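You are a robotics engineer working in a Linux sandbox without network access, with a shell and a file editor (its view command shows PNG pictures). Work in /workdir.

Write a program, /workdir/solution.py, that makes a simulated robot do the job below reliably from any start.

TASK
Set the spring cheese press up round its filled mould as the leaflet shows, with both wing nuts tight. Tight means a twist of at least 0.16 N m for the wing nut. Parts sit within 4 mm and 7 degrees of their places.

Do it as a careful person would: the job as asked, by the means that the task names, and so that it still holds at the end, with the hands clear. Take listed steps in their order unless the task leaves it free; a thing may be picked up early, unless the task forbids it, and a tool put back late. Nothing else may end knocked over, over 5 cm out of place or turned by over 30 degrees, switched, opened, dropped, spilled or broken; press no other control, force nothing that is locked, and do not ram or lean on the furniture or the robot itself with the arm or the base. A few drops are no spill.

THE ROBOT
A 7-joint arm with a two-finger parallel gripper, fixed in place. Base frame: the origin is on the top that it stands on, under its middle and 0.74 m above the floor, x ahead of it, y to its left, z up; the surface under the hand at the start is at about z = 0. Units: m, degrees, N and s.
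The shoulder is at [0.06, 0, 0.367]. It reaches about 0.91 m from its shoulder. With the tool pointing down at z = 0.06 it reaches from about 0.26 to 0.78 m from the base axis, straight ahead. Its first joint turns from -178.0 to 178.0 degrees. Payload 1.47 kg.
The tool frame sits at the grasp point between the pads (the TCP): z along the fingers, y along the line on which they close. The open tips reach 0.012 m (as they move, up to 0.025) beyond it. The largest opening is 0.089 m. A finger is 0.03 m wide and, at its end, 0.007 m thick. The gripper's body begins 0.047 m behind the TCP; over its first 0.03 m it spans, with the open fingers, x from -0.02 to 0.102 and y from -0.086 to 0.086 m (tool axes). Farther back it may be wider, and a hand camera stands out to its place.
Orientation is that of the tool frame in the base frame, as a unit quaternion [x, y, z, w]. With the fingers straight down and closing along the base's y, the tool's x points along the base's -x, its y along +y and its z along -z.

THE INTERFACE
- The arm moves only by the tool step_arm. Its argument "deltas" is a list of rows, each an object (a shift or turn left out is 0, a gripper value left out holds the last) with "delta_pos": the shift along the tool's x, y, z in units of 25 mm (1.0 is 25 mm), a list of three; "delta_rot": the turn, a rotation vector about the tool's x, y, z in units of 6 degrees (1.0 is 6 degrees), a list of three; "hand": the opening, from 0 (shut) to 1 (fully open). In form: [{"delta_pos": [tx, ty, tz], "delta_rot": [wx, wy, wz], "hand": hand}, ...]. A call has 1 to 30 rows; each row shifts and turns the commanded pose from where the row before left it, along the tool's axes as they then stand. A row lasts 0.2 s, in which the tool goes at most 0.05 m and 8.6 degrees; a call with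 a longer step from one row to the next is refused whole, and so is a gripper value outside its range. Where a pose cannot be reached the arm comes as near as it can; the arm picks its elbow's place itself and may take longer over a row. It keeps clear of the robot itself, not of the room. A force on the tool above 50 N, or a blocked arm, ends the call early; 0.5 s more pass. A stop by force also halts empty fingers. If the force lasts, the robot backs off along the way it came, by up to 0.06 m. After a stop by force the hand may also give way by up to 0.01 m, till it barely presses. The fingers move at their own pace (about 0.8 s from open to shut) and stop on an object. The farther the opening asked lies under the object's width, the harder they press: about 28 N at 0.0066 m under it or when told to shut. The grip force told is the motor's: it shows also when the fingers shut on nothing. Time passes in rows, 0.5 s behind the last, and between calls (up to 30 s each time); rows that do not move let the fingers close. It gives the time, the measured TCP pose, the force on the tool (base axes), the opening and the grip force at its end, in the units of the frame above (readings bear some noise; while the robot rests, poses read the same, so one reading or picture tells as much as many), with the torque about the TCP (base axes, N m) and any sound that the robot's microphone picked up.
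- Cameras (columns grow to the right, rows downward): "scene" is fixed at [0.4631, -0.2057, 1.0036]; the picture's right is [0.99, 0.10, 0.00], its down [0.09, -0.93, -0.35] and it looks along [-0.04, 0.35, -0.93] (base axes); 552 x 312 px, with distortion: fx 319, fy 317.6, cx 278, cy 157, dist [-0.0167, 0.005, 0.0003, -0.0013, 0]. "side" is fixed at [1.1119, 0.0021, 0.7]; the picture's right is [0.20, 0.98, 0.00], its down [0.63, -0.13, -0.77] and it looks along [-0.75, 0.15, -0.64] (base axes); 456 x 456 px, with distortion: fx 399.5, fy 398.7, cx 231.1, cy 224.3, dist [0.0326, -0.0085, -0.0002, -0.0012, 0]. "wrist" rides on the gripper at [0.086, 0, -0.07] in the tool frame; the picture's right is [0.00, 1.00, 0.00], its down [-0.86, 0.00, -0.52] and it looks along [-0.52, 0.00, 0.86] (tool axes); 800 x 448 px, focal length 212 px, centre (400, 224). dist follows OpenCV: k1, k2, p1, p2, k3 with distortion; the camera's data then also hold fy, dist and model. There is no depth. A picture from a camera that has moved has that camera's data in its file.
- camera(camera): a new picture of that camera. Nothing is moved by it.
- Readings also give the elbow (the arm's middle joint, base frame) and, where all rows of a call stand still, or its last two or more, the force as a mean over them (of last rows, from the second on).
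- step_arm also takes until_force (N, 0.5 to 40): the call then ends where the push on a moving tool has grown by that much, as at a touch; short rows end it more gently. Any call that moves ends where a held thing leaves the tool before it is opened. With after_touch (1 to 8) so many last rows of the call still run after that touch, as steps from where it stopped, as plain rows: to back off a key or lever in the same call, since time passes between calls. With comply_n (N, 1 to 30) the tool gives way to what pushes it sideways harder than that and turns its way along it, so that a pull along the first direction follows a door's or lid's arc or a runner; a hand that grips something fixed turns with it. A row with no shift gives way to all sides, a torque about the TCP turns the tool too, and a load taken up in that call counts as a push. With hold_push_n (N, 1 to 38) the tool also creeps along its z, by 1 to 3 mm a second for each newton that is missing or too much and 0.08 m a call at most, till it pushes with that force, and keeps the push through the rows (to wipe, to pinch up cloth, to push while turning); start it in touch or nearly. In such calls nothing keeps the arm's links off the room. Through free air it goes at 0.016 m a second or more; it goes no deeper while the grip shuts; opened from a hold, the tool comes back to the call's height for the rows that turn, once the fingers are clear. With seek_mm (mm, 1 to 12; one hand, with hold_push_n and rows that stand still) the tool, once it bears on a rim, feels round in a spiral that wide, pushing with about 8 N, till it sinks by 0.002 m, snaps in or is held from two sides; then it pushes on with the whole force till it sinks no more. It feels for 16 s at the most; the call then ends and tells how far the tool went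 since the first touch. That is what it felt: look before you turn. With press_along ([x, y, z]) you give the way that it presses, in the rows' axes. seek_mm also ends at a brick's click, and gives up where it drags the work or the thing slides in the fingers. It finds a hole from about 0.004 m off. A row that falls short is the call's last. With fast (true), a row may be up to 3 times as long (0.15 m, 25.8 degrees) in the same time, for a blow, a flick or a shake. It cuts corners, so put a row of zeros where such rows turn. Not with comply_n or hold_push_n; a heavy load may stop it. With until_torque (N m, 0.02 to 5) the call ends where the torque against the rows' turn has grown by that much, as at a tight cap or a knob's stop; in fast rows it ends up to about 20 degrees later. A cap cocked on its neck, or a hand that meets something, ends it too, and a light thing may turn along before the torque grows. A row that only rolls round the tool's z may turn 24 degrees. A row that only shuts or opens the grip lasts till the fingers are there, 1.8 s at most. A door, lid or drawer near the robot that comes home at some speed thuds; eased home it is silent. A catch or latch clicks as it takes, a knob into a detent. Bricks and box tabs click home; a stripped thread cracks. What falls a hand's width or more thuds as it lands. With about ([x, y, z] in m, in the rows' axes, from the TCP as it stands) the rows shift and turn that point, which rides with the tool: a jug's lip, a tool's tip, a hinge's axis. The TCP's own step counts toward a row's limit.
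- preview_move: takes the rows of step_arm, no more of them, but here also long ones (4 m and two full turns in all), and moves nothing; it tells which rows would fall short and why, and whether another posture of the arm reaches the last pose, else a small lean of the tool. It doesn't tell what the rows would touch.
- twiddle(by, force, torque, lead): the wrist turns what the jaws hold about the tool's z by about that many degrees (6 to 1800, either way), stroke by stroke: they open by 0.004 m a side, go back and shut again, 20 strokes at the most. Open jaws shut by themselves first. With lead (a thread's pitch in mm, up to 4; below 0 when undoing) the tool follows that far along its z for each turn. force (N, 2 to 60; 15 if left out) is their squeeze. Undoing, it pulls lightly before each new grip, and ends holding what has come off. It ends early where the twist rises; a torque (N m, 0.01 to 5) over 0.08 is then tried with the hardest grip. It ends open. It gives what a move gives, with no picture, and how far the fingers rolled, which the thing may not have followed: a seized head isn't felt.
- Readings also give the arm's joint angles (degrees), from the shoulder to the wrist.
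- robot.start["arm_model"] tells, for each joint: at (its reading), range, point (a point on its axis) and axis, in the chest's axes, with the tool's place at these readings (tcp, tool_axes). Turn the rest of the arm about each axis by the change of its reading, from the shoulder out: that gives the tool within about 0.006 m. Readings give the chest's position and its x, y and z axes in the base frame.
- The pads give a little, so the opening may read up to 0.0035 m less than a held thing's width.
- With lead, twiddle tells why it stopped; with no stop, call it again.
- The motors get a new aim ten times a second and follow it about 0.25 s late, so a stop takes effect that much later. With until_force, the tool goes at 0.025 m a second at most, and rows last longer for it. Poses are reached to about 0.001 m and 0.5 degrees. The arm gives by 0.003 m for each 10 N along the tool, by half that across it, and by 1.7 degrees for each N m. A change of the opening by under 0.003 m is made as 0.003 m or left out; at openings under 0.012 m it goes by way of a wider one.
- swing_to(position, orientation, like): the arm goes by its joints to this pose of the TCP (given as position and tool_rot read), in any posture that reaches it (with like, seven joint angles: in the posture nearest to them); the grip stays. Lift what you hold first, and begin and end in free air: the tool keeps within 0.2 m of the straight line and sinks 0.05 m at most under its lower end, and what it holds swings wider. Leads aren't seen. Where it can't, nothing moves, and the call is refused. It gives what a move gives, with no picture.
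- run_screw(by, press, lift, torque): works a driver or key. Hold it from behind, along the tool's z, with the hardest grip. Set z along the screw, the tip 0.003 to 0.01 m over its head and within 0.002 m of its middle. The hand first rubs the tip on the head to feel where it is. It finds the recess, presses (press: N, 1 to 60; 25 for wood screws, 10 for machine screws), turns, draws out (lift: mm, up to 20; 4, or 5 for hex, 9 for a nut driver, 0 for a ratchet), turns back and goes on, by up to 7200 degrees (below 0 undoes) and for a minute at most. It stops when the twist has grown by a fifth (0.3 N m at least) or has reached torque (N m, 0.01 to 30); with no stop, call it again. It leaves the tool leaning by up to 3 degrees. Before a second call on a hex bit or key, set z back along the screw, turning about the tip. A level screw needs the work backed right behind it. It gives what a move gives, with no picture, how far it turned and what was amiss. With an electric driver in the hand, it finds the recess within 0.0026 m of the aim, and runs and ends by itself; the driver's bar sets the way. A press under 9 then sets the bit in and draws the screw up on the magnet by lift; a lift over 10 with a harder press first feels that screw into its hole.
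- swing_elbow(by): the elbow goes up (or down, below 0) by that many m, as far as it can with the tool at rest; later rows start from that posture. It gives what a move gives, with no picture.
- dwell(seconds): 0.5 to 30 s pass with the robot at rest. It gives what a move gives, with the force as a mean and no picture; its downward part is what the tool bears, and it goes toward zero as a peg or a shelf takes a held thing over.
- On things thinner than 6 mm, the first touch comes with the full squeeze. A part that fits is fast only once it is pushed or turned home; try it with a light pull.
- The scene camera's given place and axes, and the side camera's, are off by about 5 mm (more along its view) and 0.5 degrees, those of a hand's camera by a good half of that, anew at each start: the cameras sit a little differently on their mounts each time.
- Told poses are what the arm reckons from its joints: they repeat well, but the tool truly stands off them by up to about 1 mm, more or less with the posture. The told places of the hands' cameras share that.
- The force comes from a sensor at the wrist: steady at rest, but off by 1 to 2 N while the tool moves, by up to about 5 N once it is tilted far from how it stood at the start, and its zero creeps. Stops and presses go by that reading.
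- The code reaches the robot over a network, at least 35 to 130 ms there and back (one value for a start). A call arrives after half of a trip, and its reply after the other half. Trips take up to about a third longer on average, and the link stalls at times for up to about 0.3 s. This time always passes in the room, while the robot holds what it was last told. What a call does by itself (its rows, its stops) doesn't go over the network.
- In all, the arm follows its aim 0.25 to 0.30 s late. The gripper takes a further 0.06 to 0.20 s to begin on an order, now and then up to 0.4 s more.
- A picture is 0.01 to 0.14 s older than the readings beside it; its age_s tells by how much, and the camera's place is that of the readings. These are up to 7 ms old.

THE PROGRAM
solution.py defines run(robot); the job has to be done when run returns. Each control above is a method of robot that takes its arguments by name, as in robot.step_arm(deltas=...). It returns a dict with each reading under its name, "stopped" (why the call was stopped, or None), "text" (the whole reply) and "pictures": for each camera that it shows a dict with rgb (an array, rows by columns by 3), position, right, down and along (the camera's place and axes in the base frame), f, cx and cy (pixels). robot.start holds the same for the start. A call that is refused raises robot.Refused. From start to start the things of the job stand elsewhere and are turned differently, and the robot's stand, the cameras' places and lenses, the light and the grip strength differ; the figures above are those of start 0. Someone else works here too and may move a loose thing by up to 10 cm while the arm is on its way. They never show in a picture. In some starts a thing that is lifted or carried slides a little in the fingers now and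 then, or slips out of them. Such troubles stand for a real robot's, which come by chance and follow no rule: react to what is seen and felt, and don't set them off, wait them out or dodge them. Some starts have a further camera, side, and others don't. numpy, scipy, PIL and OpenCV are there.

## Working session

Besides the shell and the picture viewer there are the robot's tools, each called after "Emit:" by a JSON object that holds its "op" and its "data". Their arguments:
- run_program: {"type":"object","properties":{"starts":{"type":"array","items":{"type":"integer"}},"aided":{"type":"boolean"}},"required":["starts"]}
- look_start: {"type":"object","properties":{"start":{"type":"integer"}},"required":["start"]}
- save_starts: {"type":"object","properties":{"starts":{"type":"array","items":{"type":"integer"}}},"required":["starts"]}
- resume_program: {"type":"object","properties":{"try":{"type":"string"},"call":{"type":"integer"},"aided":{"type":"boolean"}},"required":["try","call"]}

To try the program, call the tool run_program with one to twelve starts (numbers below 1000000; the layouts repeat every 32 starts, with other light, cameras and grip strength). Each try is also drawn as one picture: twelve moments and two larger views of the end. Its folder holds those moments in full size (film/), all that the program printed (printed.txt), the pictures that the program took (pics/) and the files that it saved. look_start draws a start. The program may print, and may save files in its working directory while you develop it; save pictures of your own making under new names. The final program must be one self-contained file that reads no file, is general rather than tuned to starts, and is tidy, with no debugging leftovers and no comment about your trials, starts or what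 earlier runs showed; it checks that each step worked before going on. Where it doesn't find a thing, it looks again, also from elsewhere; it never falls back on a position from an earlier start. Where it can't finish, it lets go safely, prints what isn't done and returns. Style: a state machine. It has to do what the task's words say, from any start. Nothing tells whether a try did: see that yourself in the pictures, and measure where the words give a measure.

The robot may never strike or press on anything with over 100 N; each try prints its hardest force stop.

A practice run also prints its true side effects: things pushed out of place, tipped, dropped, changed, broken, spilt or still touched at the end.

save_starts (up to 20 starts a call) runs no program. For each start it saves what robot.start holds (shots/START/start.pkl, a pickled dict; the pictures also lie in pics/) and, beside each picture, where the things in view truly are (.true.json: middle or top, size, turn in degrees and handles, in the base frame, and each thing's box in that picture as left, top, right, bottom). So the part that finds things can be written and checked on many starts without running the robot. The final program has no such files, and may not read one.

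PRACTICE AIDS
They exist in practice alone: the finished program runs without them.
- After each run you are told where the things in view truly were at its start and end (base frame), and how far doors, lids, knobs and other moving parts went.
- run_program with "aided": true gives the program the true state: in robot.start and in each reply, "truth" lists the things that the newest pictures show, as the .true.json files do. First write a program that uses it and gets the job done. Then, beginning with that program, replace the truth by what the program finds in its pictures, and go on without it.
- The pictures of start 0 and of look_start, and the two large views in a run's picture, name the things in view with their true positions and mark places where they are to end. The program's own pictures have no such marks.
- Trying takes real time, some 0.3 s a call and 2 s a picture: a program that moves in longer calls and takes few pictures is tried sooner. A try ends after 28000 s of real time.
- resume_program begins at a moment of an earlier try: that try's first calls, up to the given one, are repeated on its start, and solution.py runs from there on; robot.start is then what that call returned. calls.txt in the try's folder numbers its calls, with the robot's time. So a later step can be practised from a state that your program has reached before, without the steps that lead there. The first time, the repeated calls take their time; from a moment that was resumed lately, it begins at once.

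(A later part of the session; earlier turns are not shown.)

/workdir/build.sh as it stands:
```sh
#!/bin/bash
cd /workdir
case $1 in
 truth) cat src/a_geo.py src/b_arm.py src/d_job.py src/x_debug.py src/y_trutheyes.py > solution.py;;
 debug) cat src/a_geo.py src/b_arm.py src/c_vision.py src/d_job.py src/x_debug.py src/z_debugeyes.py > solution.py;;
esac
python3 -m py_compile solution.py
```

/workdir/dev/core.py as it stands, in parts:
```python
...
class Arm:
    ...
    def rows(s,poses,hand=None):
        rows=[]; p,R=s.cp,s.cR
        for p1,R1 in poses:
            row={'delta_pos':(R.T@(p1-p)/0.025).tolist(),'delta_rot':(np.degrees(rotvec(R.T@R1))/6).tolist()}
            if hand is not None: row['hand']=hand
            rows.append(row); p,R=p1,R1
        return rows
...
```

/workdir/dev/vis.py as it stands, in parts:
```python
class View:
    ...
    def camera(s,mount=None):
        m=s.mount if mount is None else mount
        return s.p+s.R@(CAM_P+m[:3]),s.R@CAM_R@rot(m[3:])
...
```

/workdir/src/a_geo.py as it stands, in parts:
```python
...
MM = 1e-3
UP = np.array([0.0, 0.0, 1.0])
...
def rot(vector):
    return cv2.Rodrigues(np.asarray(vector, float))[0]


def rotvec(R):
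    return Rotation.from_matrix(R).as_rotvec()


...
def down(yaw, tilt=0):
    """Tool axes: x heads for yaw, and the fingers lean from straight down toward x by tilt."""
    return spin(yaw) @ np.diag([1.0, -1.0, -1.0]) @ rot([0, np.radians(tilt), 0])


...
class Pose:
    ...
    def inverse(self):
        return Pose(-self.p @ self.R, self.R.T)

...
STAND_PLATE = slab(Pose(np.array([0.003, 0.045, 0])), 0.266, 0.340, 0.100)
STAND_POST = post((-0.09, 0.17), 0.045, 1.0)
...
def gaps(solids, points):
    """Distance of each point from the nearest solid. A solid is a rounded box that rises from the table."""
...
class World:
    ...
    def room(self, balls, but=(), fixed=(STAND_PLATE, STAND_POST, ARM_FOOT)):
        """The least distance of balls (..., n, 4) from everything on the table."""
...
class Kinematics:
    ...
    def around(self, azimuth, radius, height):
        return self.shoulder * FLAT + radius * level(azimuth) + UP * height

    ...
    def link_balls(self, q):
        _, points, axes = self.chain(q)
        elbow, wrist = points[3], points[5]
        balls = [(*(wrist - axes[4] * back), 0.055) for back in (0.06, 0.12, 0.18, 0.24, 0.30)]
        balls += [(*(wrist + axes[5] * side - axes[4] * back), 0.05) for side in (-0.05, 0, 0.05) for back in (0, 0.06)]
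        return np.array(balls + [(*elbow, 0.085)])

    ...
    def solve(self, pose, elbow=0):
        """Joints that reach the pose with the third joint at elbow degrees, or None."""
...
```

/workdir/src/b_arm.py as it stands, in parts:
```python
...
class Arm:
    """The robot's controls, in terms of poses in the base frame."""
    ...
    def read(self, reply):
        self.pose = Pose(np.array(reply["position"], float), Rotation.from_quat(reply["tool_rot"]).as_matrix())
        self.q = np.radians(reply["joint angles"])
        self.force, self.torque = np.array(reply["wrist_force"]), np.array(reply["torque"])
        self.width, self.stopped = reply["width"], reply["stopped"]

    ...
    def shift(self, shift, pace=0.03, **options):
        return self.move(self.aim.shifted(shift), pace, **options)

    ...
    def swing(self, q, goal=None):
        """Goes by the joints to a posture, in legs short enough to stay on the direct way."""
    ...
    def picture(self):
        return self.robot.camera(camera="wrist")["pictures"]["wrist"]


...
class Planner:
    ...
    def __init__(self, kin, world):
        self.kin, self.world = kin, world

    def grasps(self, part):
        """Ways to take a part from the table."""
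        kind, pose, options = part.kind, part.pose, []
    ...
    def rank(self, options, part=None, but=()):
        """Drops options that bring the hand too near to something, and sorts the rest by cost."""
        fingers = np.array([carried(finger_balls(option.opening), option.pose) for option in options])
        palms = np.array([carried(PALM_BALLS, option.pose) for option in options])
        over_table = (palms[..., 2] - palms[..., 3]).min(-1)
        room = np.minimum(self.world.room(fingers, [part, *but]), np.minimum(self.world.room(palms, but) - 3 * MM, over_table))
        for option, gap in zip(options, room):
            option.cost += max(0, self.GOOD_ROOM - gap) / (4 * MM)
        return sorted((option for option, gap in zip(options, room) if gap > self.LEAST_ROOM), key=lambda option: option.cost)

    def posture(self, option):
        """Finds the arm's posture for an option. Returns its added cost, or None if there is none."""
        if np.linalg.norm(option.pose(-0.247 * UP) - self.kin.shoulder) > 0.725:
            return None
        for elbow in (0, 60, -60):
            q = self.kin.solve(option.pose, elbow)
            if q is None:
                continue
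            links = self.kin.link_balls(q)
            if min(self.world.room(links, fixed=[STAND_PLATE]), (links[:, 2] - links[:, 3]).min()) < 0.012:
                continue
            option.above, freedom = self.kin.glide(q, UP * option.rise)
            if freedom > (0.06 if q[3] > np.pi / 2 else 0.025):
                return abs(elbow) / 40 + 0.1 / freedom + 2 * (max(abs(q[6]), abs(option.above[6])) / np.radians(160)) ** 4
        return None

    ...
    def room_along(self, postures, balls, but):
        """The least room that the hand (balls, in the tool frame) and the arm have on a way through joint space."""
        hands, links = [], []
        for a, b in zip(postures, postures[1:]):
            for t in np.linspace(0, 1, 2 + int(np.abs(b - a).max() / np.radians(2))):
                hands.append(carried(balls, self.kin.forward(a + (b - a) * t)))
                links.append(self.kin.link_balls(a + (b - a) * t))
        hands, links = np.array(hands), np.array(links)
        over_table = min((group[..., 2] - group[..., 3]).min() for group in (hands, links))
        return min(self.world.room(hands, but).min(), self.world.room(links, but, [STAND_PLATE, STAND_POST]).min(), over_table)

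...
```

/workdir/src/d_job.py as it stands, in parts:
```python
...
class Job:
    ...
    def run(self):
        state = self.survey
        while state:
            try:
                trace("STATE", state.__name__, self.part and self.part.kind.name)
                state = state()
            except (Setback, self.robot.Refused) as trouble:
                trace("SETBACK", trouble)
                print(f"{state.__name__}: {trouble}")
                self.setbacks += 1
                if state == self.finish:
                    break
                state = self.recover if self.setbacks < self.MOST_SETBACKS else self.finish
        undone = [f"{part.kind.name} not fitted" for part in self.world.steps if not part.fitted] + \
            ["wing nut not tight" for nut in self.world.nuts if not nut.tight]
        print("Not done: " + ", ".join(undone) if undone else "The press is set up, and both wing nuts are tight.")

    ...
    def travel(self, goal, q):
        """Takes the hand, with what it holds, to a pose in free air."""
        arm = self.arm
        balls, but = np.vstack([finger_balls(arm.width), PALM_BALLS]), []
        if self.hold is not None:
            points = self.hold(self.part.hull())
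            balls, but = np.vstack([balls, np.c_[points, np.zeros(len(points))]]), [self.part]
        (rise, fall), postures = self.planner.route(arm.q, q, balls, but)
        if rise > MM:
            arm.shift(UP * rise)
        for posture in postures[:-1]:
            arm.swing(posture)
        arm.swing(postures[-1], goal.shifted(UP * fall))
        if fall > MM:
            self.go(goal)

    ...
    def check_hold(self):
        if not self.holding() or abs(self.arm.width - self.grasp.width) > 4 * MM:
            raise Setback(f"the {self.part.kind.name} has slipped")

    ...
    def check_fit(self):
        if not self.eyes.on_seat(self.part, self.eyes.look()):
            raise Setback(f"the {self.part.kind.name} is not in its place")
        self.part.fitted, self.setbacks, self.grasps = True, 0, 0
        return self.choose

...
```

```bash
cd /workdir; for s in 1 6; do grep -n -B4 "SETBACK it found" runs/016_start$s/log.txt | cut -c1-200; grep -h -B1 -A0 -i "refus" runs/016_start$s/calls.txt | cut -c1-330 | head -8; done; n=$(grep -n "has slipped" runs/016_start12/log.txt | head -1 | cut -d: -f1); sed -n "$((n-12)),$((n+4))p" runs/016_start12/log.txt | cut -c1-250;  grep -A1 "STATE plan follower" runs/016_start12/log.txt | head; grep "TRUE follower" runs/016_start12/log.txt; grep -B5 -m1 SETBACK runs/016_start21/log.txt | cut -c1-200; cp solution.py /tmp/sol_keep.py; cat src/a_geo.py src/b_arm.py > solution.py; cat >> solution.py <<'E'
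def run(robot):
    arm = Arm(robot); kin = arm.kin
    def prev(goal, n=20):
        start, turn = arm.aim, rotvec(goal.R @ arm.aim.R.T); last = start; rows = []
        for t in np.arange(1, n + 1) / n:
            pose = Pose(start.p + (goal.p - start.p) * t, rot(turn * t) @ start.R); step = last.inverse() @ pose; last = pose
            rows.append({"delta_pos": (step.p / 0.025).tolist(), "delta_rot": (np.degrees(rotvec(step.R)) / 6).tolist()})
        print(robot.preview_move(deltas=rows)["text"][:600])
    P = Pose(kin.around(85, 0.42, 0.3), down(85)); arm.swing(kin.solve(P), P)
    prev(Pose(kin.around(131, 0.40, 0.3), down(131)))
    prev(Pose(np.array([-0.09, 0.25, 0.3]), down(120)))
    for az, r in ((100, 0.42), (110, 0.42), (120, 0.42), (110, 0.55), (120, 0.55)):
        P = Pose(kin.around(az, r, 0.3), down(az)); q = kin.solve(P); L = kin.link_balls(q)
        prev(P); print("model", az, r, round((gaps([STAND_POST], L[:, :3]) - L[:, 3]).min() * 1e3))
    P = Pose(kin.around(60, 0.5, 0.33), down(60)); arm.swing(kin.solve(P), P); arm.picture()
    P = Pose(kin.around(20, 0.55, 0.55), down(-10, -40)); arm.swing(kin.solve(P), P); arm.picture()
    P = Pose(kin.around(70, 0.6, 0.55), down(80, -40)); arm.swing(kin.solve(P), P); arm.picture(); robot.camera(camera="side")
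E
```

```text
355-  297.5 follow p [ 0.3874 -0.2972  0.1401] e [ 0.   0.7 -0.2] [ 0.  -0.1  0.1] F [0.3 0.3 0.3] T [-0.03  0.04  0.  ] w 0.0415 [-39  14  -3 135   2  31  94]   
356-  299.0 swing p [ 0.3709 -0.2825  0.3599] e [ 0.1  0.  -0.1] [ 0.  -0.1  0. ] F [-0.3  0.3 -0.3] T [-0.05 -0.05  0.  ] w 0.0415 [-43 -11   0 123   0  68  94]   
357-  301.5 swing p [ 0.0294 -0.4191  0.3602] e [-0.3  0.   0.2] [ 0.2  0.1 -0.1] F [-0.1  0.5  0.2] T [-0.06 -0.02  0.  ] w 0.0415 [-93 -10  -1 123   0  68  13]   
358-  301.5 swing p [ 0.0294 -0.4191  0.3602] e [-0.3  0.   0.2] [ 0.2  0.1 -0.1] F [-0.1  0.5  0.2] T [-0.06 -0.02  0.  ] w 0.0415 [-93 -10  -1 123   0  68  13]   
359:SETBACK it found no way there; nothing moved
438-  385.5 follow p [ 0.278  -0.3911  0.0488] e [ 0.7 -0.1  0.3] [ 0.1  0.3 -0.2] F [-0.6  0.8 -0.1] T [-0.11 -0.09  0.01] w 0.0413 [-60  30  -1 132   1  19  90]   
439-STATE stand_up wing nut
440-  387.8 follow p [ 0.2776 -0.3906  0.1406] e [0.3 0.4 0.3] [ 0.1  0.3 -0.2] F [-0.8  0.5  0. ] T [-0.07 -0.13  0.01] w 0.0413 [-61  15   0 133   0  32  91]   
441-  387.8 swing p [ 0.2776 -0.3906  0.1406] e [0.3 0.4 0.3] [ 0.1  0.3 -0.2] F [-0.8  0.5  0. ] T [-0.07 -0.13  0.01] w 0.0413 [-61  15   0 133   0  32  91]   
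442:SETBACK it found no way there; nothing moved
--
479-  428.1 follow p [ 0.2875 -0.4015  0.0483] e [-0.   0.9 -0.2] [-0.2  0.1 -0.1] F [-0.3  0.5  0.1] T [-0.07 -0.05  0.01] w 0.0413 [-58  31  -2 129   3  20  58]   
480-STATE stand_up wing nut
481-  430.4 follow p [ 0.2873 -0.402   0.1409] e [-0.2  0.4  0.6] [-0.1  0.2 -0.1] F [-0.4  0.6  0.1] T [-0.08 -0.06  0.01] w 0.0413 [-56  17  -5 130   2  33  59]   
482-  430.4 swing p [ 0.2873 -0.402   0.1409] e [-0.2  0.4  0.6] [-0.1  0.2 -0.1] F [-0.4  0.6  0.1] T [-0.08 -0.06  0.01] w 0.0413 [-56  17  -5 130   2  33  59]   
483:SETBACK it found no way there; nothing moved
--
518-  465.9 follow p [ 0.2888 -0.4009  0.0485] e [ 0.1  0.7 -0. ] [-0.   0.3  0.1] F [-0.2  0.5  0.1] T [-0.06 -0.04  0.  ] w 0.0413 [-57  31  -3 129   3  20  57]   
519-STATE stand_up wing nut
520-  468.2 follow p [ 0.2886 -0.4015  0.1407] e [-0.1  0.1  0.6] [0.1 0.1 0. ] F [-0.4  0.4  0.2] T [-0.05 -0.08  0.01] w 0.0413 [-58  17  -2 130   1  33  59]   
521-  468.2 swing p [ 0.2886 -0.4015  0.1407] e [-0.1  0.1  0.6] [0.1 0.1 0. ] F [-0.4  0.4  0.2] T [-0.05 -0.08  0.01] w 0.0413 [-58  17  -2 130   1  33  59]   
522:SETBACK it found no way there; nothing moved
  PIC 20 
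  TRUE follower ([0.135, 0.278, 0.022], 116.0, 0)
  108.8 follow p [0.1347 0.282  0.0501] e [-0.3 -0.2 -0.3] [-0.1  0.   0.2] F [ 0.3 -0.1  0.2] T [ 0.    0.04 -0.01] w 0.0519 [ 74  16   1 155 -10  18  -6]   [('until_force', 8)]
  109.9 set_jaws p [0.1347 0.2821 0.0501] e [-0.3 -0.1 -0.3] [-0.1  0.   0.2] F [0.3 0.1 0.7] T [ 0.    0.04 -0.01] w 0.0331 [ 74  16   1 155 -10  18  -6]   
  110.9 follow p [0.1348 0.2815 0.0755] e [-0.2 -0.7  0.1] [-0.1  0.   0.2] F [ 0.5 -0.4 -0.4] T [ 0.05  0.07 -0.01] w 0.0331 [ 73  10   3 156  -8  23  -7]   
STATE carry follower
  112.5 follow p [0.1342 0.2823 0.1911] e [0. 0. 0.] [0. 0. 0.] F [ 0.2  0.  -0.1] T [-0.02  0.03 -0.01] w 0.022 [ 72 -14   5 155  -2  49 -12] stopped in row 5: the held thing left the tool; the commanded pose is   
  114.0 swing p [0.1684 0.4061 0.3607] e [0.4 0.2 0.7] [-0.   0.2  0.2] F [0.1 0.  0.2] T [-0.01  0.01 -0.01] w 0.022 [ 70 -11   5 123   1  68 -16]   
  115.1 swing p [0.1793 0.4028 0.36  ] e [-0.1  0.1  0. ] [-0.   0.2  0.2] F [-0.4 -0.2  0.2] T [ 0.01 -0.07  0.  ] w 0.022 [ 70 -10   3 123   1  68 -34]   
  116.5 swing p [0.2058 0.4908 0.1997] e [ 0.2 -0.1 -0.3] [-0.3  0.1 -0.1] F [0.4 0.4 0.3] T [-0.05  0.04 -0.01] w 0.022 [ 74  23   1 107  -7  59 -27]   
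  117.4 follow p [0.2053 0.4904 0.1868] e [-0.3 -0.5 -0.3] [-0.1 -0.1  0.1] F [ 0.3 -0.2  0. ] T [ 0.02  0.03 -0.01] w 0.022 [ 74  24   2 108  -7  57 -26]   
STATE align follower
SETBACK the follower has slipped
STATE recover follower
  118.5 rest p [0.2053 0.4904 0.1868] e [-0.3 -0.5 -0.3] [-0.1 -0.1  0.1] F [ 0.1 -0.4 -0.2] T [ 0.03  0.01 -0.01] w 0.022 [ 74  24   2 108  -7  57 -26]   
  120.2 follow p [0.2059 0.491  0.2634] e [0.6 0.6 0.4] [ 0.1  0.1 -0.1] F [ 0.1 -0.1 -0.1] T [ 0.   -0.01 -0.01] w 0.022 [ 73  18   2 103  -6  68 -28]   
STATE survey follower
STATE plan follower
STATE pick follower
--
STATE plan follower
STATE pick follower
  TRUE follower ([0.135, 0.278, 0.022], 116.0, 0)
  TRUE follower ([0.135, 0.278, 0.022], 116.0, 0)
  TRUE follower ([0.139, 0.28, 0.022], 115.0, 0)
  TRUE follower ([0.139, 0.28, 0.022], 115.0, 0)
  TRUE follower ([0.207, 0.487, 0.103], 102.0, 0)
  TRUE spring ([0.123, -0.529, 0.014], 65.0, 0)
  164.3 follow p [ 0.1228 -0.5289  0.0301] e [-0.2  0.1 -0.6] [-0.2  0.1  0. ] F [ 0.6 -0.2 -0.2] T [0.03 0.07 0.01] w 0.032 [-82  42  -1 112   2  26 -84]   [('until_force', 8)]
  165.5 set_jaws p [ 0.1227 -0.529   0.03  ] e [-0.3  0.  -0.7] [-0.2  0.1  0. ] F [ 0.5 -0.4  0.1] T [0.06 0.08 0.01] w 0.0144 [-82  42  -1 112   2  26 -84]   
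  166.7 follow p [ 0.1228 -0.5283  0.0554] e [-0.2  0.7 -0.3] [0.2 0.1 0. ] F [ 0.4 -0.5  0.1] T [ 0.07  0.06 -0.01] w 0.0144 [-82  38  -1 113   2  29 -84]   
STATE carry spring
SETBACK there is no clear way for the arm
```

Emit:
{"op": "run_program", "data": {"starts": [0], "aided": true}}

```text
start 0: the program crashed; ended at 6 s after 10 calls; force stops 0; side effects: none; picture: runs/017_start0/film.png
truly, at the start (base frame, m): press base middle [0.367, 0.312, 0.096], turned -88.0 degrees; drip dish middle [0.193, 0.119, 0.01], turned 16.0 degrees; filled cheese mould middle [0.135, 0.369, 0.036], turned -176.0 degrees; cheese follower middle [0.628, 0.33, 0.022], turned 28.0 degrees; cross bar middle [0.399, 0.145, 0.009], turned 6.0 degrees; press spring middle [0.579, 0.409, 0.014], turned 105.0 degrees; thrust collar middle [0.469, 0.046, 0.005], turned -141.0 degrees; press spring middle [0.493, 0.198, 0.014], turned -140.0 degrees; thrust collar middle [0.698, 0.19, 0.005], turned -28.0 degrees; wing nut middle [0.567, 0.064, 0.008], turned -16.0 degrees; wing nut middle [0.499, 0.351, 0.008], turned 73.0 degrees; cheese press leaflet middle [0.431, 0.562, 0.133], turned 0.0 degrees
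truly, at the end (base frame, m): press base middle [0.367, 0.312, 0.096], turned -88.0 degrees; drip dish middle [0.193, 0.119, 0.01], turned 16.0 degrees; filled cheese mould middle [0.135, 0.369, 0.036], turned -176.0 degrees; cheese follower middle [0.628, 0.33, 0.022], turned 28.0 degrees; cross bar middle [0.399, 0.145, 0.009], turned 6.0 degrees; press spring middle [0.579, 0.409, 0.014], turned 105.0 degrees; thrust collar middle [0.469, 0.046, 0.005], turned -141.0 degrees; press spring middle [0.493, 0.198, 0.014], turned -140.0 degrees; thrust collar middle [0.698, 0.19, 0.005], turned -28.0 degrees; wing nut middle [0.567, 0.064, 0.008], turned -16.0 degrees; wing nut middle [0.499, 0.351, 0.008], turned 73.0 degrees; cheese press leaflet middle [0.431, 0.562, 0.133], turned 0.0 degrees
would fall short: row 20 (row 20: the arm would meet the robot's body; short by 0.016 m and 2.0 degrees; another posture of the arm reaches the last pose)
every row is in reach
every row is in reach
model 100 0.42 18
every row is in reach
model 110 0.42 -15
every row is in reach
model 120 0.42 -51
every row is in reach
model 110 0.55 -17
every row is in reach
model 120 0.55 -52
Traceback (most recent call last):
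  File "solution.py", line 558, in run
    P = Pose(kin.around(20, 0.55, 0.55), down(-10, -40)); arm.swing(kin.solve(P), P); arm.picture()
                                                          ~~~~~~~~~^^^^^^^^^^^^^^^^^
  File "solution.py", line 382, in swing
    legs = int(abs(q[0] - start[0]) / np.radians(60)) + 1
                   ~^^^
TypeError: 'NoneType' object is not subscriptable
```

```bash
cd /workdir; python3 - <<'E'
p='/workdir/src/b_arm.py'; s=open(p).read()
s=s.replace("legs = int(abs(q[0] - start[0]) / np.radians(60)) + 1","legs = int(np.abs(q - start)[:6].max() / np.radians(45)) + 1")
s=s.replace("self.world.room(links, but, [STAND_PLATE, STAND_POST]).min()","self.world.room(links, but, [STAND_PLATE]).min()")
s=s.replace('''        for elbow in (0, 60, -60):
            q = self.kin.solve(option.pose, elbow)
            if q is None:
                continue
''','''        for elbow in (0, 60, -60):
            q = self.kin.solve(option.pose, elbow)
            if q is None:
                continue
''')
s=s.replace('''            if min(self.world.room(links, fixed=[STAND_PLATE]), (links[:, 2] - links[:, 3]).min()) < 0.012:
                continue
''','''            if min(self.world.room(links, fixed=[STAND_PLATE]), (links[:, 2] - links[:, 3]).min()) < 0.012 or \\
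                    (gaps([STAND_POST], links[:, :3]) - links[:, 3]).min() < -0.015:
                continue
''')
s=s.replace('''        self.kin, self.world = kin, world
''','''        self.kin, self.world = kin, world
        self.random = np.random.default_rng(0)
        self.variety = 0         # after setbacks, costs are blurred so that other options get a turn
''')
s=s.replace("option.cost += max(0, self.GOOD_ROOM - gap) / (4 * MM)","option.cost += max(0, self.GOOD_ROOM - gap) / (4 * MM) + self.variety * self.random.random()")
open(p,'w').write(s)
p='/workdir/src/d_job.py'; s=open(p).read()
s=s.replace('''                self.setbacks += 1
''','''                self.setbacks += 1
                self.planner.variety = self.setbacks - 1
''')
s=s.replace("self.part.fitted, self.setbacks, self.grasps = True, 0, 0","self.part.fitted = True\n        self.setbacks = self.grasps = self.planner.variety = 0")
s=s.replace('''        if rise > MM:
            arm.shift(UP * rise)
        for posture in postures[:-1]:''','''        if rise > MM and not arm.shift(UP * rise) and self.hold is not None:
            self.check_hold()
        for posture in postures[:-1]:''')
open(p,'w').write(s)
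E
./build.sh truth; grep -h -E "SNUG|STROKE" runs/016_start10/log.txt | tail -32 | cut -c1-80 | awk '{printf "%s | ", $0} NR%3==0{print ""}'; grep -h SEAT runs/016_start{1,6,10}/log.txt | grep -E "dish|mould|bar" | tr '\n' ' '
```

```text
STROKE 1 [-0.07 -0.08  0.03] [ 2.1 -0.8  0.4] 0.0161 False 181 | STROKE 1 [-0.1  -0.06  0.03] [ 2.7 -0.2  0.6] 0.0161 False 180 | STROKE 1 [-0.09 -0.07 -0.04] [ 1.1  1.3 -1.7] 0.0161 False 180 | 
STROKE -1 [-0.14 -0.09  0.04] [ 3.  -2.5  0.8] 0.0161 False 180 | STROKE -1 [-0.11 -0.1   0.03] [ 3.  -1.6  0.6] 0.0161 False 181 | STROKE -1 [-0.11 -0.04 -0.05] [1.1 2.1 0.4] 0.0161 False 180 | 
STROKE -1 [0.01 0.07 0.04] [-2.8  4.   0.1] 0.0161 False 180 | STROKE 1 [-0.1  -0.07  0.02] [ 2.1 -0.9  0.1] 0.0161 False 180 | STROKE 1 [-0.11 -0.07  0.03] [ 2.8 -0.5  0.4] 0.0161 False 180 | 
STROKE 1 [-0.09 -0.06  0.  ] [-3.   0.4  0.1] 0.0161 False 180 | SNUG [-0.1  -0.05  0.07] [-0.2  0.4  0.2] 0.0161 | SNUG [-0.05 -0.07  0.06] [-0.3  0.3  0.1] 0.0155 | 
SNUG [-0.09 -0.05  0.03] [-0.1  0.5  0. ] 0.0155 | SNUG [-0.07 -0.04  0.  ] [-0.1  0.3  0.2] 0.0155 | SNUG [-0.09 -0.03 -0.01] [0.  0.4 0.1] 0.0152 | 
SNUG [-0.09 -0.06 -0.05] [-0.5  0.4  0. ] 0.0152 | SNUG [-0.11 -0.04  0.09] [-0.1  0.6  0. ] 0.0152 | SNUG [-0.08 -0.06  0.13] [-0.4  0.3  0.1] 0.0152 | 
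SNUG [-0.11 -0.05  0.15] [-0.2  0.5  0.1] 0.0152 | SNUG [-0.07 -0.06  0.18] [-0.2  0.2 -0.1] 0.0152 | SNUG [-0.05 -0.07  0.21] [-0.2  0.   0.2] 0.0152 | 
SNUG [-0.11 -0.06  0.21] [-0.1  0.3  0.1] 0.0152 | SNUG [-0.13 -0.05  0.26] [ 0.2  0.4 -0.2] 0.0152 | STROKE 1 [-0.13 -0.05  0.26] [ 0.2  0.4 -0.2] 0.0152 True 77 | 
STROKE -1 [-0.1  -0.16  0.04] [ 3.7 -0.6  0.1] 0.0161 False 180 | STROKE -1 [-0.1  -0.15  0.03] [ 3.1 -1.7  0.1] 0.0161 False 180 | STROKE -1 [-0.08  0.    0.03] [-3.   1.5  0.1] 0.0161 False 180 | 
SNUG [-0.1  -0.06  0.17] [-0.2  0.5  0.4] 0.0152 | SNUG [-0.1  -0.03  0.15] [0.  0.7 0.2] 0.0152 | SNUG [-0.09 -0.05  0.21] [0.  0.4 0.4] 0.0152 | 
SNUG [-0.07 -0.05  0.25] [0.1 0.2 0.1] 0.0152 | STROKE -1 [-0.07 -0.05  0.25] [0.1 0.2 0.1] 0.0152 True 70 |   SEAT drip dish [1. 0. 0.]   SEAT mould [0. 0. 0.]   SEAT cross bar [ 0. -1.  0.]   SEAT drip dish [ 1. -1.  0.]   SEAT mould [ 1.  0. -0.]   SEAT cross bar [1. 0. 0.]   SEAT drip dish [0. 1. 0.]   SEAT mould [ 1.  1. -0.]   SEAT cross bar [0. 0. 0.] 
```

Emit:
{"op": "run_program", "data": {"starts": [5,12,21,2,3,7,8,9], "aided": true}}

```text
start 5: the program ran to its end; ended at 861 s after 565 calls; force stops 0; side effects: none; picture: runs/018_start5/film.png
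truly, at the start (base frame, m): press base middle [0.469, -0.055, 0.096], turned -40.0 degrees; drip dish middle [0.318, -0.177, 0.01], turned -81.0 degrees; filled cheese mould middle [0.24, 0.18, 0.036], turned -127.0 degrees; cheese follower middle [0.624, -0.202, 0.022], turned -147.0 degrees; cross bar middle [0.432, -0.356, 0.009], turned -47.0 degrees; press spring middle [0.567, -0.345, 0.014], turned -70.0 degrees; thrust collar middle [0.597, -0.391, 0.005], turned -12.0 degrees; press spring middle [0.63, -0.321, 0.014], turned 46.0 degrees; thrust collar middle [0.701, -0.331, 0.005], turned -68.0 degrees; wing nut middle [0.778, -0.219, 0.008], turned -39.0 degrees; wing nut middle [0.535, -0.244, 0.008], turned -9.0 degrees; cheese press leaflet middle [0.675, 0.108, 0.133], turned -40.0 degrees
truly, at the end (base frame, m): press base middle [0.468, -0.056, 0.096], turned -40.0 degrees; drip dish middle [0.469, -0.056, 0.042], turned 5.0 degrees; filled cheese mould middle [0.469, -0.056, 0.071], turned -176.0 degrees; cheese follower middle [0.469, -0.055, 0.103], turned -130.0 degrees; cross bar middle [0.468, -0.056, 0.134], turned -40.0 degrees; press spring middle [0.536, -0.112, 0.157], turned 34.0 degrees; thrust collar middle [0.536, -0.113, 0.176], turned 60.0 degrees; press spring middle [0.401, 0.001, 0.157], turned 106.0 degrees; thrust collar middle [0.401, 0.001, 0.175], turned 5.0 degrees; wing nut middle [0.536, -0.112, 0.191], turned 56.0 degrees; wing nut middle [0.401, 0.0, 0.191], turned -128.0 degrees; cheese press leaflet middle [0.675, 0.108, 0.133], turned -40.0 degrees
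pick: the jaws missed the drip dish
pick: the jaws missed the drip dish
carry: the mould has slipped
stand_up: the hand did not get there
The press is set up, and both wing nuts are tight.

start 12: the program ran to its end; ended at 812 s after 534 calls; force stops 0; side effects: none; picture: runs/018_start12/film.png
truly, at the start (base frame, m): press base middle [0.207, 0.487, 0.096], turned 72.0 degrees; drip dish middle [0.095, 0.72, 0.01], turned -92.0 degrees; filled cheese mould middle [0.267, 0.738, 0.036], turned 149.0 degrees; cheese follower middle [0.135, 0.278, 0.022], turned 116.0 degrees; cross bar middle [0.066, 0.531, 0.009], turned -88.0 degrees; press spring middle [-0.118, 0.301, 0.014], turned 47.0 degrees; thrust collar middle [0.285, 0.19, 0.005], turned 11.0 degrees; press spring middle [-0.013, 0.393, 0.014], turned 32.0 degrees; thrust collar middle [0.264, 0.275, 0.005], turned 152.0 degrees; wing nut middle [-0.04, 0.451, 0.008], turned 155.0 degrees; wing nut middle [0.0, 0.598, 0.008], turned -142.0 degrees; cheese press leaflet middle [0.448, 0.557, 0.133], turned -90.0 degrees
truly, at the end (base frame, m): press base middle [0.206, 0.487, 0.096], turned 72.0 degrees; drip dish middle [0.207, 0.487, 0.042], turned -45.0 degrees; filled cheese mould middle [0.207, 0.488, 0.071], turned -168.0 degrees; cheese follower middle [0.206, 0.487, 0.103], turned 132.0 degrees; cross bar middle [0.206, 0.487, 0.134], turned -108.0 degrees; press spring middle [0.233, 0.57, 0.157], turned -32.0 degrees; thrust collar middle [0.233, 0.571, 0.175], turned 149.0 degrees; press spring middle [0.179, 0.403, 0.157], turned 93.0 degrees; thrust collar middle [0.179, 0.403, 0.175], turned -92.0 degrees; wing nut middle [0.233, 0.571, 0.191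], turned 12.0 degrees; wing nut middle [0.18, 0.403, 0.191], turned 166.0 degrees; cheese press leaflet middle [0.448, 0.557, 0.133], turned -90.0 degrees
carry: the follower has slipped
pick: the hand did not get there
carry: it found no way there; nothing moved
carry: it found no way there; nothing moved
The press is set up, and both wing nuts are tight.

start 21: the program ran to its end; ended at 741 s after 460 calls; force stops 0; side effects: none; picture: runs/018_start21/film.png
truly, at the start (base frame, m): press base middle [0.254, -0.302, 0.096], turned 107.0 degrees; drip dish middle [0.255, -0.032, 0.01], turned -113.0 degrees; filled cheese mould middle [0.446, 0.003, 0.036], turned 116.0 degrees; cheese follower middle [0.39, -0.516, 0.022], turned -102.0 degrees; cross bar middle [0.056, -0.402, 0.009], turned 81.0 degrees; press spring middle [0.123, -0.529, 0.014], turned 65.0 degrees; thrust collar middle [0.419, -0.602, 0.005], turned 56.0 degrees; press spring middle [0.2, -0.484, 0.014], turned 145.0 degrees; thrust collar middle [0.044, -0.558, 0.005], turned -154.0 degrees; wing nut middle [0.259, -0.509, 0.008], turned 56.0 degrees; wing nut middle [0.413, -0.349, 0.008], turned 70.0 degrees; cheese press leaflet middle [0.562, -0.299, 0.133], turned -88.0 degrees
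truly, at the end (base frame, m): press base middle [0.252, -0.301, 0.096], turned 107.0 degrees; drip dish middle [0.254, -0.301, 0.042], turned 167.0 degrees; filled cheese mould middle [0.253, -0.3, 0.071], turned 2.0 degrees; cheese follower middle [0.253, -0.301, 0.103], turned -58.0 degrees; cross bar middle [0.253, -0.301, 0.134], turned 107.0 degrees; press spring middle [0.227, -0.217, 0.157], turned 80.0 degrees; thrust collar middle [0.227, -0.217, 0.175], turned 134.0 degrees; press spring middle [0.279, -0.385, 0.157], turned 168.0 degrees; thrust collar middle [0.278, -0.384, 0.175], turned 34.0 degrees; wing nut middle [0.226, -0.216, 0.191], turned -153.0 degrees; wing nut middle [0.278, -0.385, 0.191], turned -147.0 degrees; cheese press leaflet middle [0.562, -0.299, 0.133], turned -88.0 degrees
The press is set up, and both wing nuts are tight.

start 2: the program ran to its end; ended at 728 s after 450 calls; force stops 0; side effects: none; picture: runs/018_start2/film.png
truly, at the start (base frame, m): press base middle [0.44, 0.163, 0.096], turned 4.0 degrees; drip dish middle [0.206, 0.15, 0.01], turned -7.0 degrees; filled cheese mould middle [0.203, 0.276, 0.036], turned 8.0 degrees; cheese follower middle [0.639, 0.302, 0.022], turned -52.0 degrees; cross bar middle [0.474, -0.073, 0.009], turned 116.0 degrees; press spring middle [0.303, 0.057, 0.014], turned 99.0 degrees; thrust collar middle [0.67, 0.059, 0.005], turned 95.0 degrees; press spring middle [0.409, 0.35, 0.014], turned -90.0 degrees; thrust collar middle [0.573, 0.007, 0.005], turned 178.0 degrees; wing nut middle [0.757, 0.053, 0.008], turned -107.0 degrees; wing nut middle [0.48, 0.321, 0.008], turned -96.0 degrees; cheese press leaflet middle [0.549, 0.475, 0.133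], turned 0.0 degrees
truly, at the end (base frame, m): press base middle [0.44, 0.163, 0.096], turned 4.0 degrees; drip dish middle [0.441, 0.162, 0.042], turned -86.0 degrees; filled cheese mould middle [0.441, 0.162, 0.071], turned -86.0 degrees; cheese follower middle [0.44, 0.163, 0.103], turned -41.0 degrees; cross bar middle [0.441, 0.162, 0.134], turned -176.0 degrees; press spring middle [0.527, 0.168, 0.157], turned 168.0 degrees; thrust collar middle [0.528, 0.168, 0.175], turned -176.0 degrees; press spring middle [0.353, 0.156, 0.157], turned 93.0 degrees; thrust collar middle [0.353, 0.156, 0.175], turned -102.0 degrees; wing nut middle [0.528, 0.169, 0.191], turned -76.0 degrees; wing nut middle [0.352, 0.156, 0.191], turned 101.0 degrees; cheese press leaflet middle [0.549, 0.475, 0.133], turned 0.0 degrees
The press is set up, and both wing nuts are tight.

start 3: the program ran to its end; ended at 760 s after 446 calls; force stops 0; side effects: none; picture: runs/018_start3/film.png
truly, at the start (base frame, m): press base middle [0.4, 0.364, 0.096], turned 1.0 degrees; drip dish middle [0.206, 0.091, 0.01], turned -5.0 degrees; filled cheese mould middle [0.191, 0.383, 0.036], turned 10.0 degrees; cheese follower middle [0.717, 0.33, 0.022], turned 158.0 degrees; cross bar middle [0.454, 0.082, 0.009], turned -117.0 degrees; press spring middle [0.549, 0.211, 0.014], turned -164.0 degrees; thrust collar middle [0.592, 0.311, 0.005], turned -157.0 degrees; press spring middle [0.635, 0.229, 0.014], turned -3.0 degrees; thrust collar middle [0.336, 0.252, 0.005], turned -93.0 degrees; wing nut middle [0.524, 0.25, 0.008], turned -178.0 degrees; wing nut middle [0.642, 0.037, 0.008], turned -167.0 degrees
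truly, at the end (base frame, m): press base middle [0.4, 0.363, 0.096], turned 1.0 degrees; drip dish middle [0.399, 0.364, 0.042], turned 89.0 degrees; filled cheese mould middle [0.4, 0.364, 0.071], turned 61.0 degrees; cheese follower middle [0.4, 0.365, 0.103], turned 91.0 degrees; cross bar middle [0.4, 0.364, 0.134], turned -179.0 degrees; press spring middle [0.488, 0.366, 0.157], turned -23.0 degrees; thrust collar middle [0.488, 0.365, 0.175], turned -105.0 degrees; press spring middle [0.312, 0.363, 0.157], turned 64.0 degrees; thrust collar middle [0.312, 0.362, 0.176], turned 92.0 degrees; wing nut middle [0.488, 0.365, 0.191], turned -78.0 degrees; wing nut middle [0.312, 0.362, 0.191], turned -79.0 degrees; cheese press leaflet middle [0.442, 0.566, 0.133], turned 0.0 degrees
The press is set up, and both wing nuts are tight.

start 7: the program ran to its end; ended at 704 s after 427 calls; force stops 0; side effects: none; picture: runs/018_start7/film.png
truly, at the start (base frame, m): press base middle [0.441, 0.171, 0.096], turned 16.0 degrees; drip dish middle [0.255, -0.033, 0.01], turned 20.0 degrees; filled cheese mould middle [0.22, 0.211, 0.036], turned -100.0 degrees; cheese follower middle [0.687, 0.0, 0.022], turned -2.0 degrees; cross bar middle [0.419, -0.107, 0.009], turned 104.0 degrees; press spring middle [0.657, 0.334, 0.014], turned 76.0 degrees; thrust collar middle [0.638, 0.189, 0.005], turned -41.0 degrees; press spring middle [0.57, -0.055, 0.014], turned 35.0 degrees; thrust collar middle [0.61, 0.119, 0.005], turned -6.0 degrees; wing nut middle [0.696, 0.204, 0.008], turned -135.0 degrees; wing nut middle [0.696, 0.126, 0.008], turned 128.0 degrees
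truly, at the end (base frame, m): press base middle [0.441, 0.171, 0.096], turned 16.0 degrees; drip dish middle [0.441, 0.17, 0.042], turned 49.0 degrees; filled cheese mould middle [0.442, 0.171, 0.071], turned -104.0 degrees; cheese follower middle [0.441, 0.171, 0.103], turned 46.0 degrees; cross bar middle [0.441, 0.171, 0.134], turned -164.0 degrees; press spring middle [0.525, 0.196, 0.157], turned -145.0 degrees; thrust collar middle [0.526, 0.195, 0.175], turned 61.0 degrees; press spring middle [0.356, 0.147, 0.157], turned 135.0 degrees; thrust collar middle [0.356, 0.147, 0.175], turned 106.0 degrees; wing nut middle [0.525, 0.195, 0.191], turned 115.0 degrees; wing nut middle [0.356, 0.146, 0.191], turned -64.0 degrees; cheese press leaflet middle [0.415, 0.401, 0.133], turned 0.0 degrees
The press is set up, and both wing nuts are tight.

start 8: the program ran to its end; ended at 715 s after 458 calls; force stops 0; side effects: none; picture: runs/018_start8/film.png
truly, at the start (base frame, m): press base middle [0.397, 0.249, 0.096], turned -8.0 degrees; drip dish middle [0.191, 0.115, 0.01], turned 13.0 degrees; filled cheese mould middle [0.192, 0.309, 0.036], turned 136.0 degrees; cheese follower middle [0.718, 0.278, 0.022], turned 123.0 degrees; cross bar middle [0.444, 0.035, 0.009], turned -132.0 degrees; press spring middle [0.357, 0.364, 0.014], turned 178.0 degrees; thrust collar middle [0.305, 0.089, 0.005], turned -47.0 degrees; press spring middle [0.578, 0.116, 0.014], turned -2.0 degrees; thrust collar middle [0.588, 0.27, 0.005], turned 124.0 degrees; wing nut middle [0.617, 0.217, 0.008], turned -154.0 degrees; wing nut middle [0.665, 0.117, 0.008], turned -155.0 degrees; cheese press leaflet middle [0.394, 0.514, 0.133],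 turned 3.0 degrees
truly, at the end (base frame, m): press base middle [0.397, 0.248, 0.096], turned -8.0 degrees; drip dish middle [0.396, 0.248, 0.042], turned 79.0 degrees; filled cheese mould middle [0.397, 0.249, 0.071], turned 39.0 degrees; cheese follower middle [0.398, 0.249, 0.103], turned 52.0 degrees; cross bar middle [0.398, 0.249, 0.134], turned 172.0 degrees; press spring middle [0.484, 0.237, 0.157], turned -161.0 degrees; thrust collar middle [0.484, 0.237, 0.175], turned 8.0 degrees; press spring middle [0.31, 0.261, 0.157], turned 82.0 degrees; thrust collar middle [0.31, 0.261, 0.175], turned -130.0 degrees; wing nut middle [0.484, 0.236, 0.191], turned -88.0 degrees; wing nut middle [0.31, 0.261, 0.191], turned -97.0 degrees; cheese press leaflet middle [0.394, 0.514, 0.133], turned 3.0 degrees
The press is set up, and both wing nuts are tight.

start 9: the program ran to its end; ended at 153 s after 145 calls; force stops 0; side effects: none; picture: runs/018_start9/film.png
truly, at the start (base frame, m): press base middle [0.338, -0.095, 0.096], turned -39.0 degrees; drip dish middle [0.094, -0.185, 0.01], turned -47.0 degrees; filled cheese mould middle [0.209, 0.064, 0.036], turned -156.0 degrees; cheese follower middle [0.648, -0.26, 0.022], turned 130.0 degrees; cross bar middle [0.125, -0.306, 0.009], turned -134.0 degrees; press spring middle [0.484, -0.247, 0.014], turned -160.0 degrees; thrust collar middle [0.218, -0.352, 0.005], turned -166.0 degrees; press spring middle [0.503, -0.177, 0.014], turned -17.0 degrees; thrust collar middle [0.401, -0.251, 0.005], turned 79.0 degrees; wing nut middle [0.421, -0.379, 0.008], turned 30.0 degrees; wing nut middle [0.438, -0.29, 0.008], turned -33.0 degrees
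truly, at the end (base frame, m): press base middle [0.338, -0.095, 0.096], turned -39.0 degrees; drip dish middle [0.34, -0.095, 0.042], turned -26.0 degrees; filled cheese mould middle [0.191, 0.002, 0.036], turned -156.0 degrees; cheese follower middle [0.648, -0.26, 0.022], turned 130.0 degrees; cross bar middle [0.125, -0.306, 0.009], turned -134.0 degrees; press spring middle [0.484, -0.247, 0.014], turned -160.0 degrees; thrust collar middle [0.218, -0.352, 0.005], turned -166.0 degrees; press spring middle [0.503, -0.177, 0.014], turned -17.0 degrees; thrust collar middle [0.401, -0.251, 0.005], turned 79.0 degrees; wing nut middle [0.421, -0.379, 0.008], turned 30.0 degrees; wing nut middle [0.438, -0.29, 0.008], turned -33.0 degrees; cheese press leaflet middle [0.514, 0.075, 0.133], turned -45.0 degrees
plan: there is no room to take the mould
plan: there is no room to take the mould
plan: there is no room to take the mould
plan: there is no room to take the mould
plan: there is no room to take the mould
plan: there is no room to take the mould
plan: there is no room to take the mould
plan: the mould cannot be taken the right way
Not done: mould not fitted, follower not fitted, cross bar not fitted, spring not fitted, spring not fitted, collar not fitted, collar not fitted, wing nut not fitted, wing nut not fitted, wing nut not tight, wing nut not tight
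```

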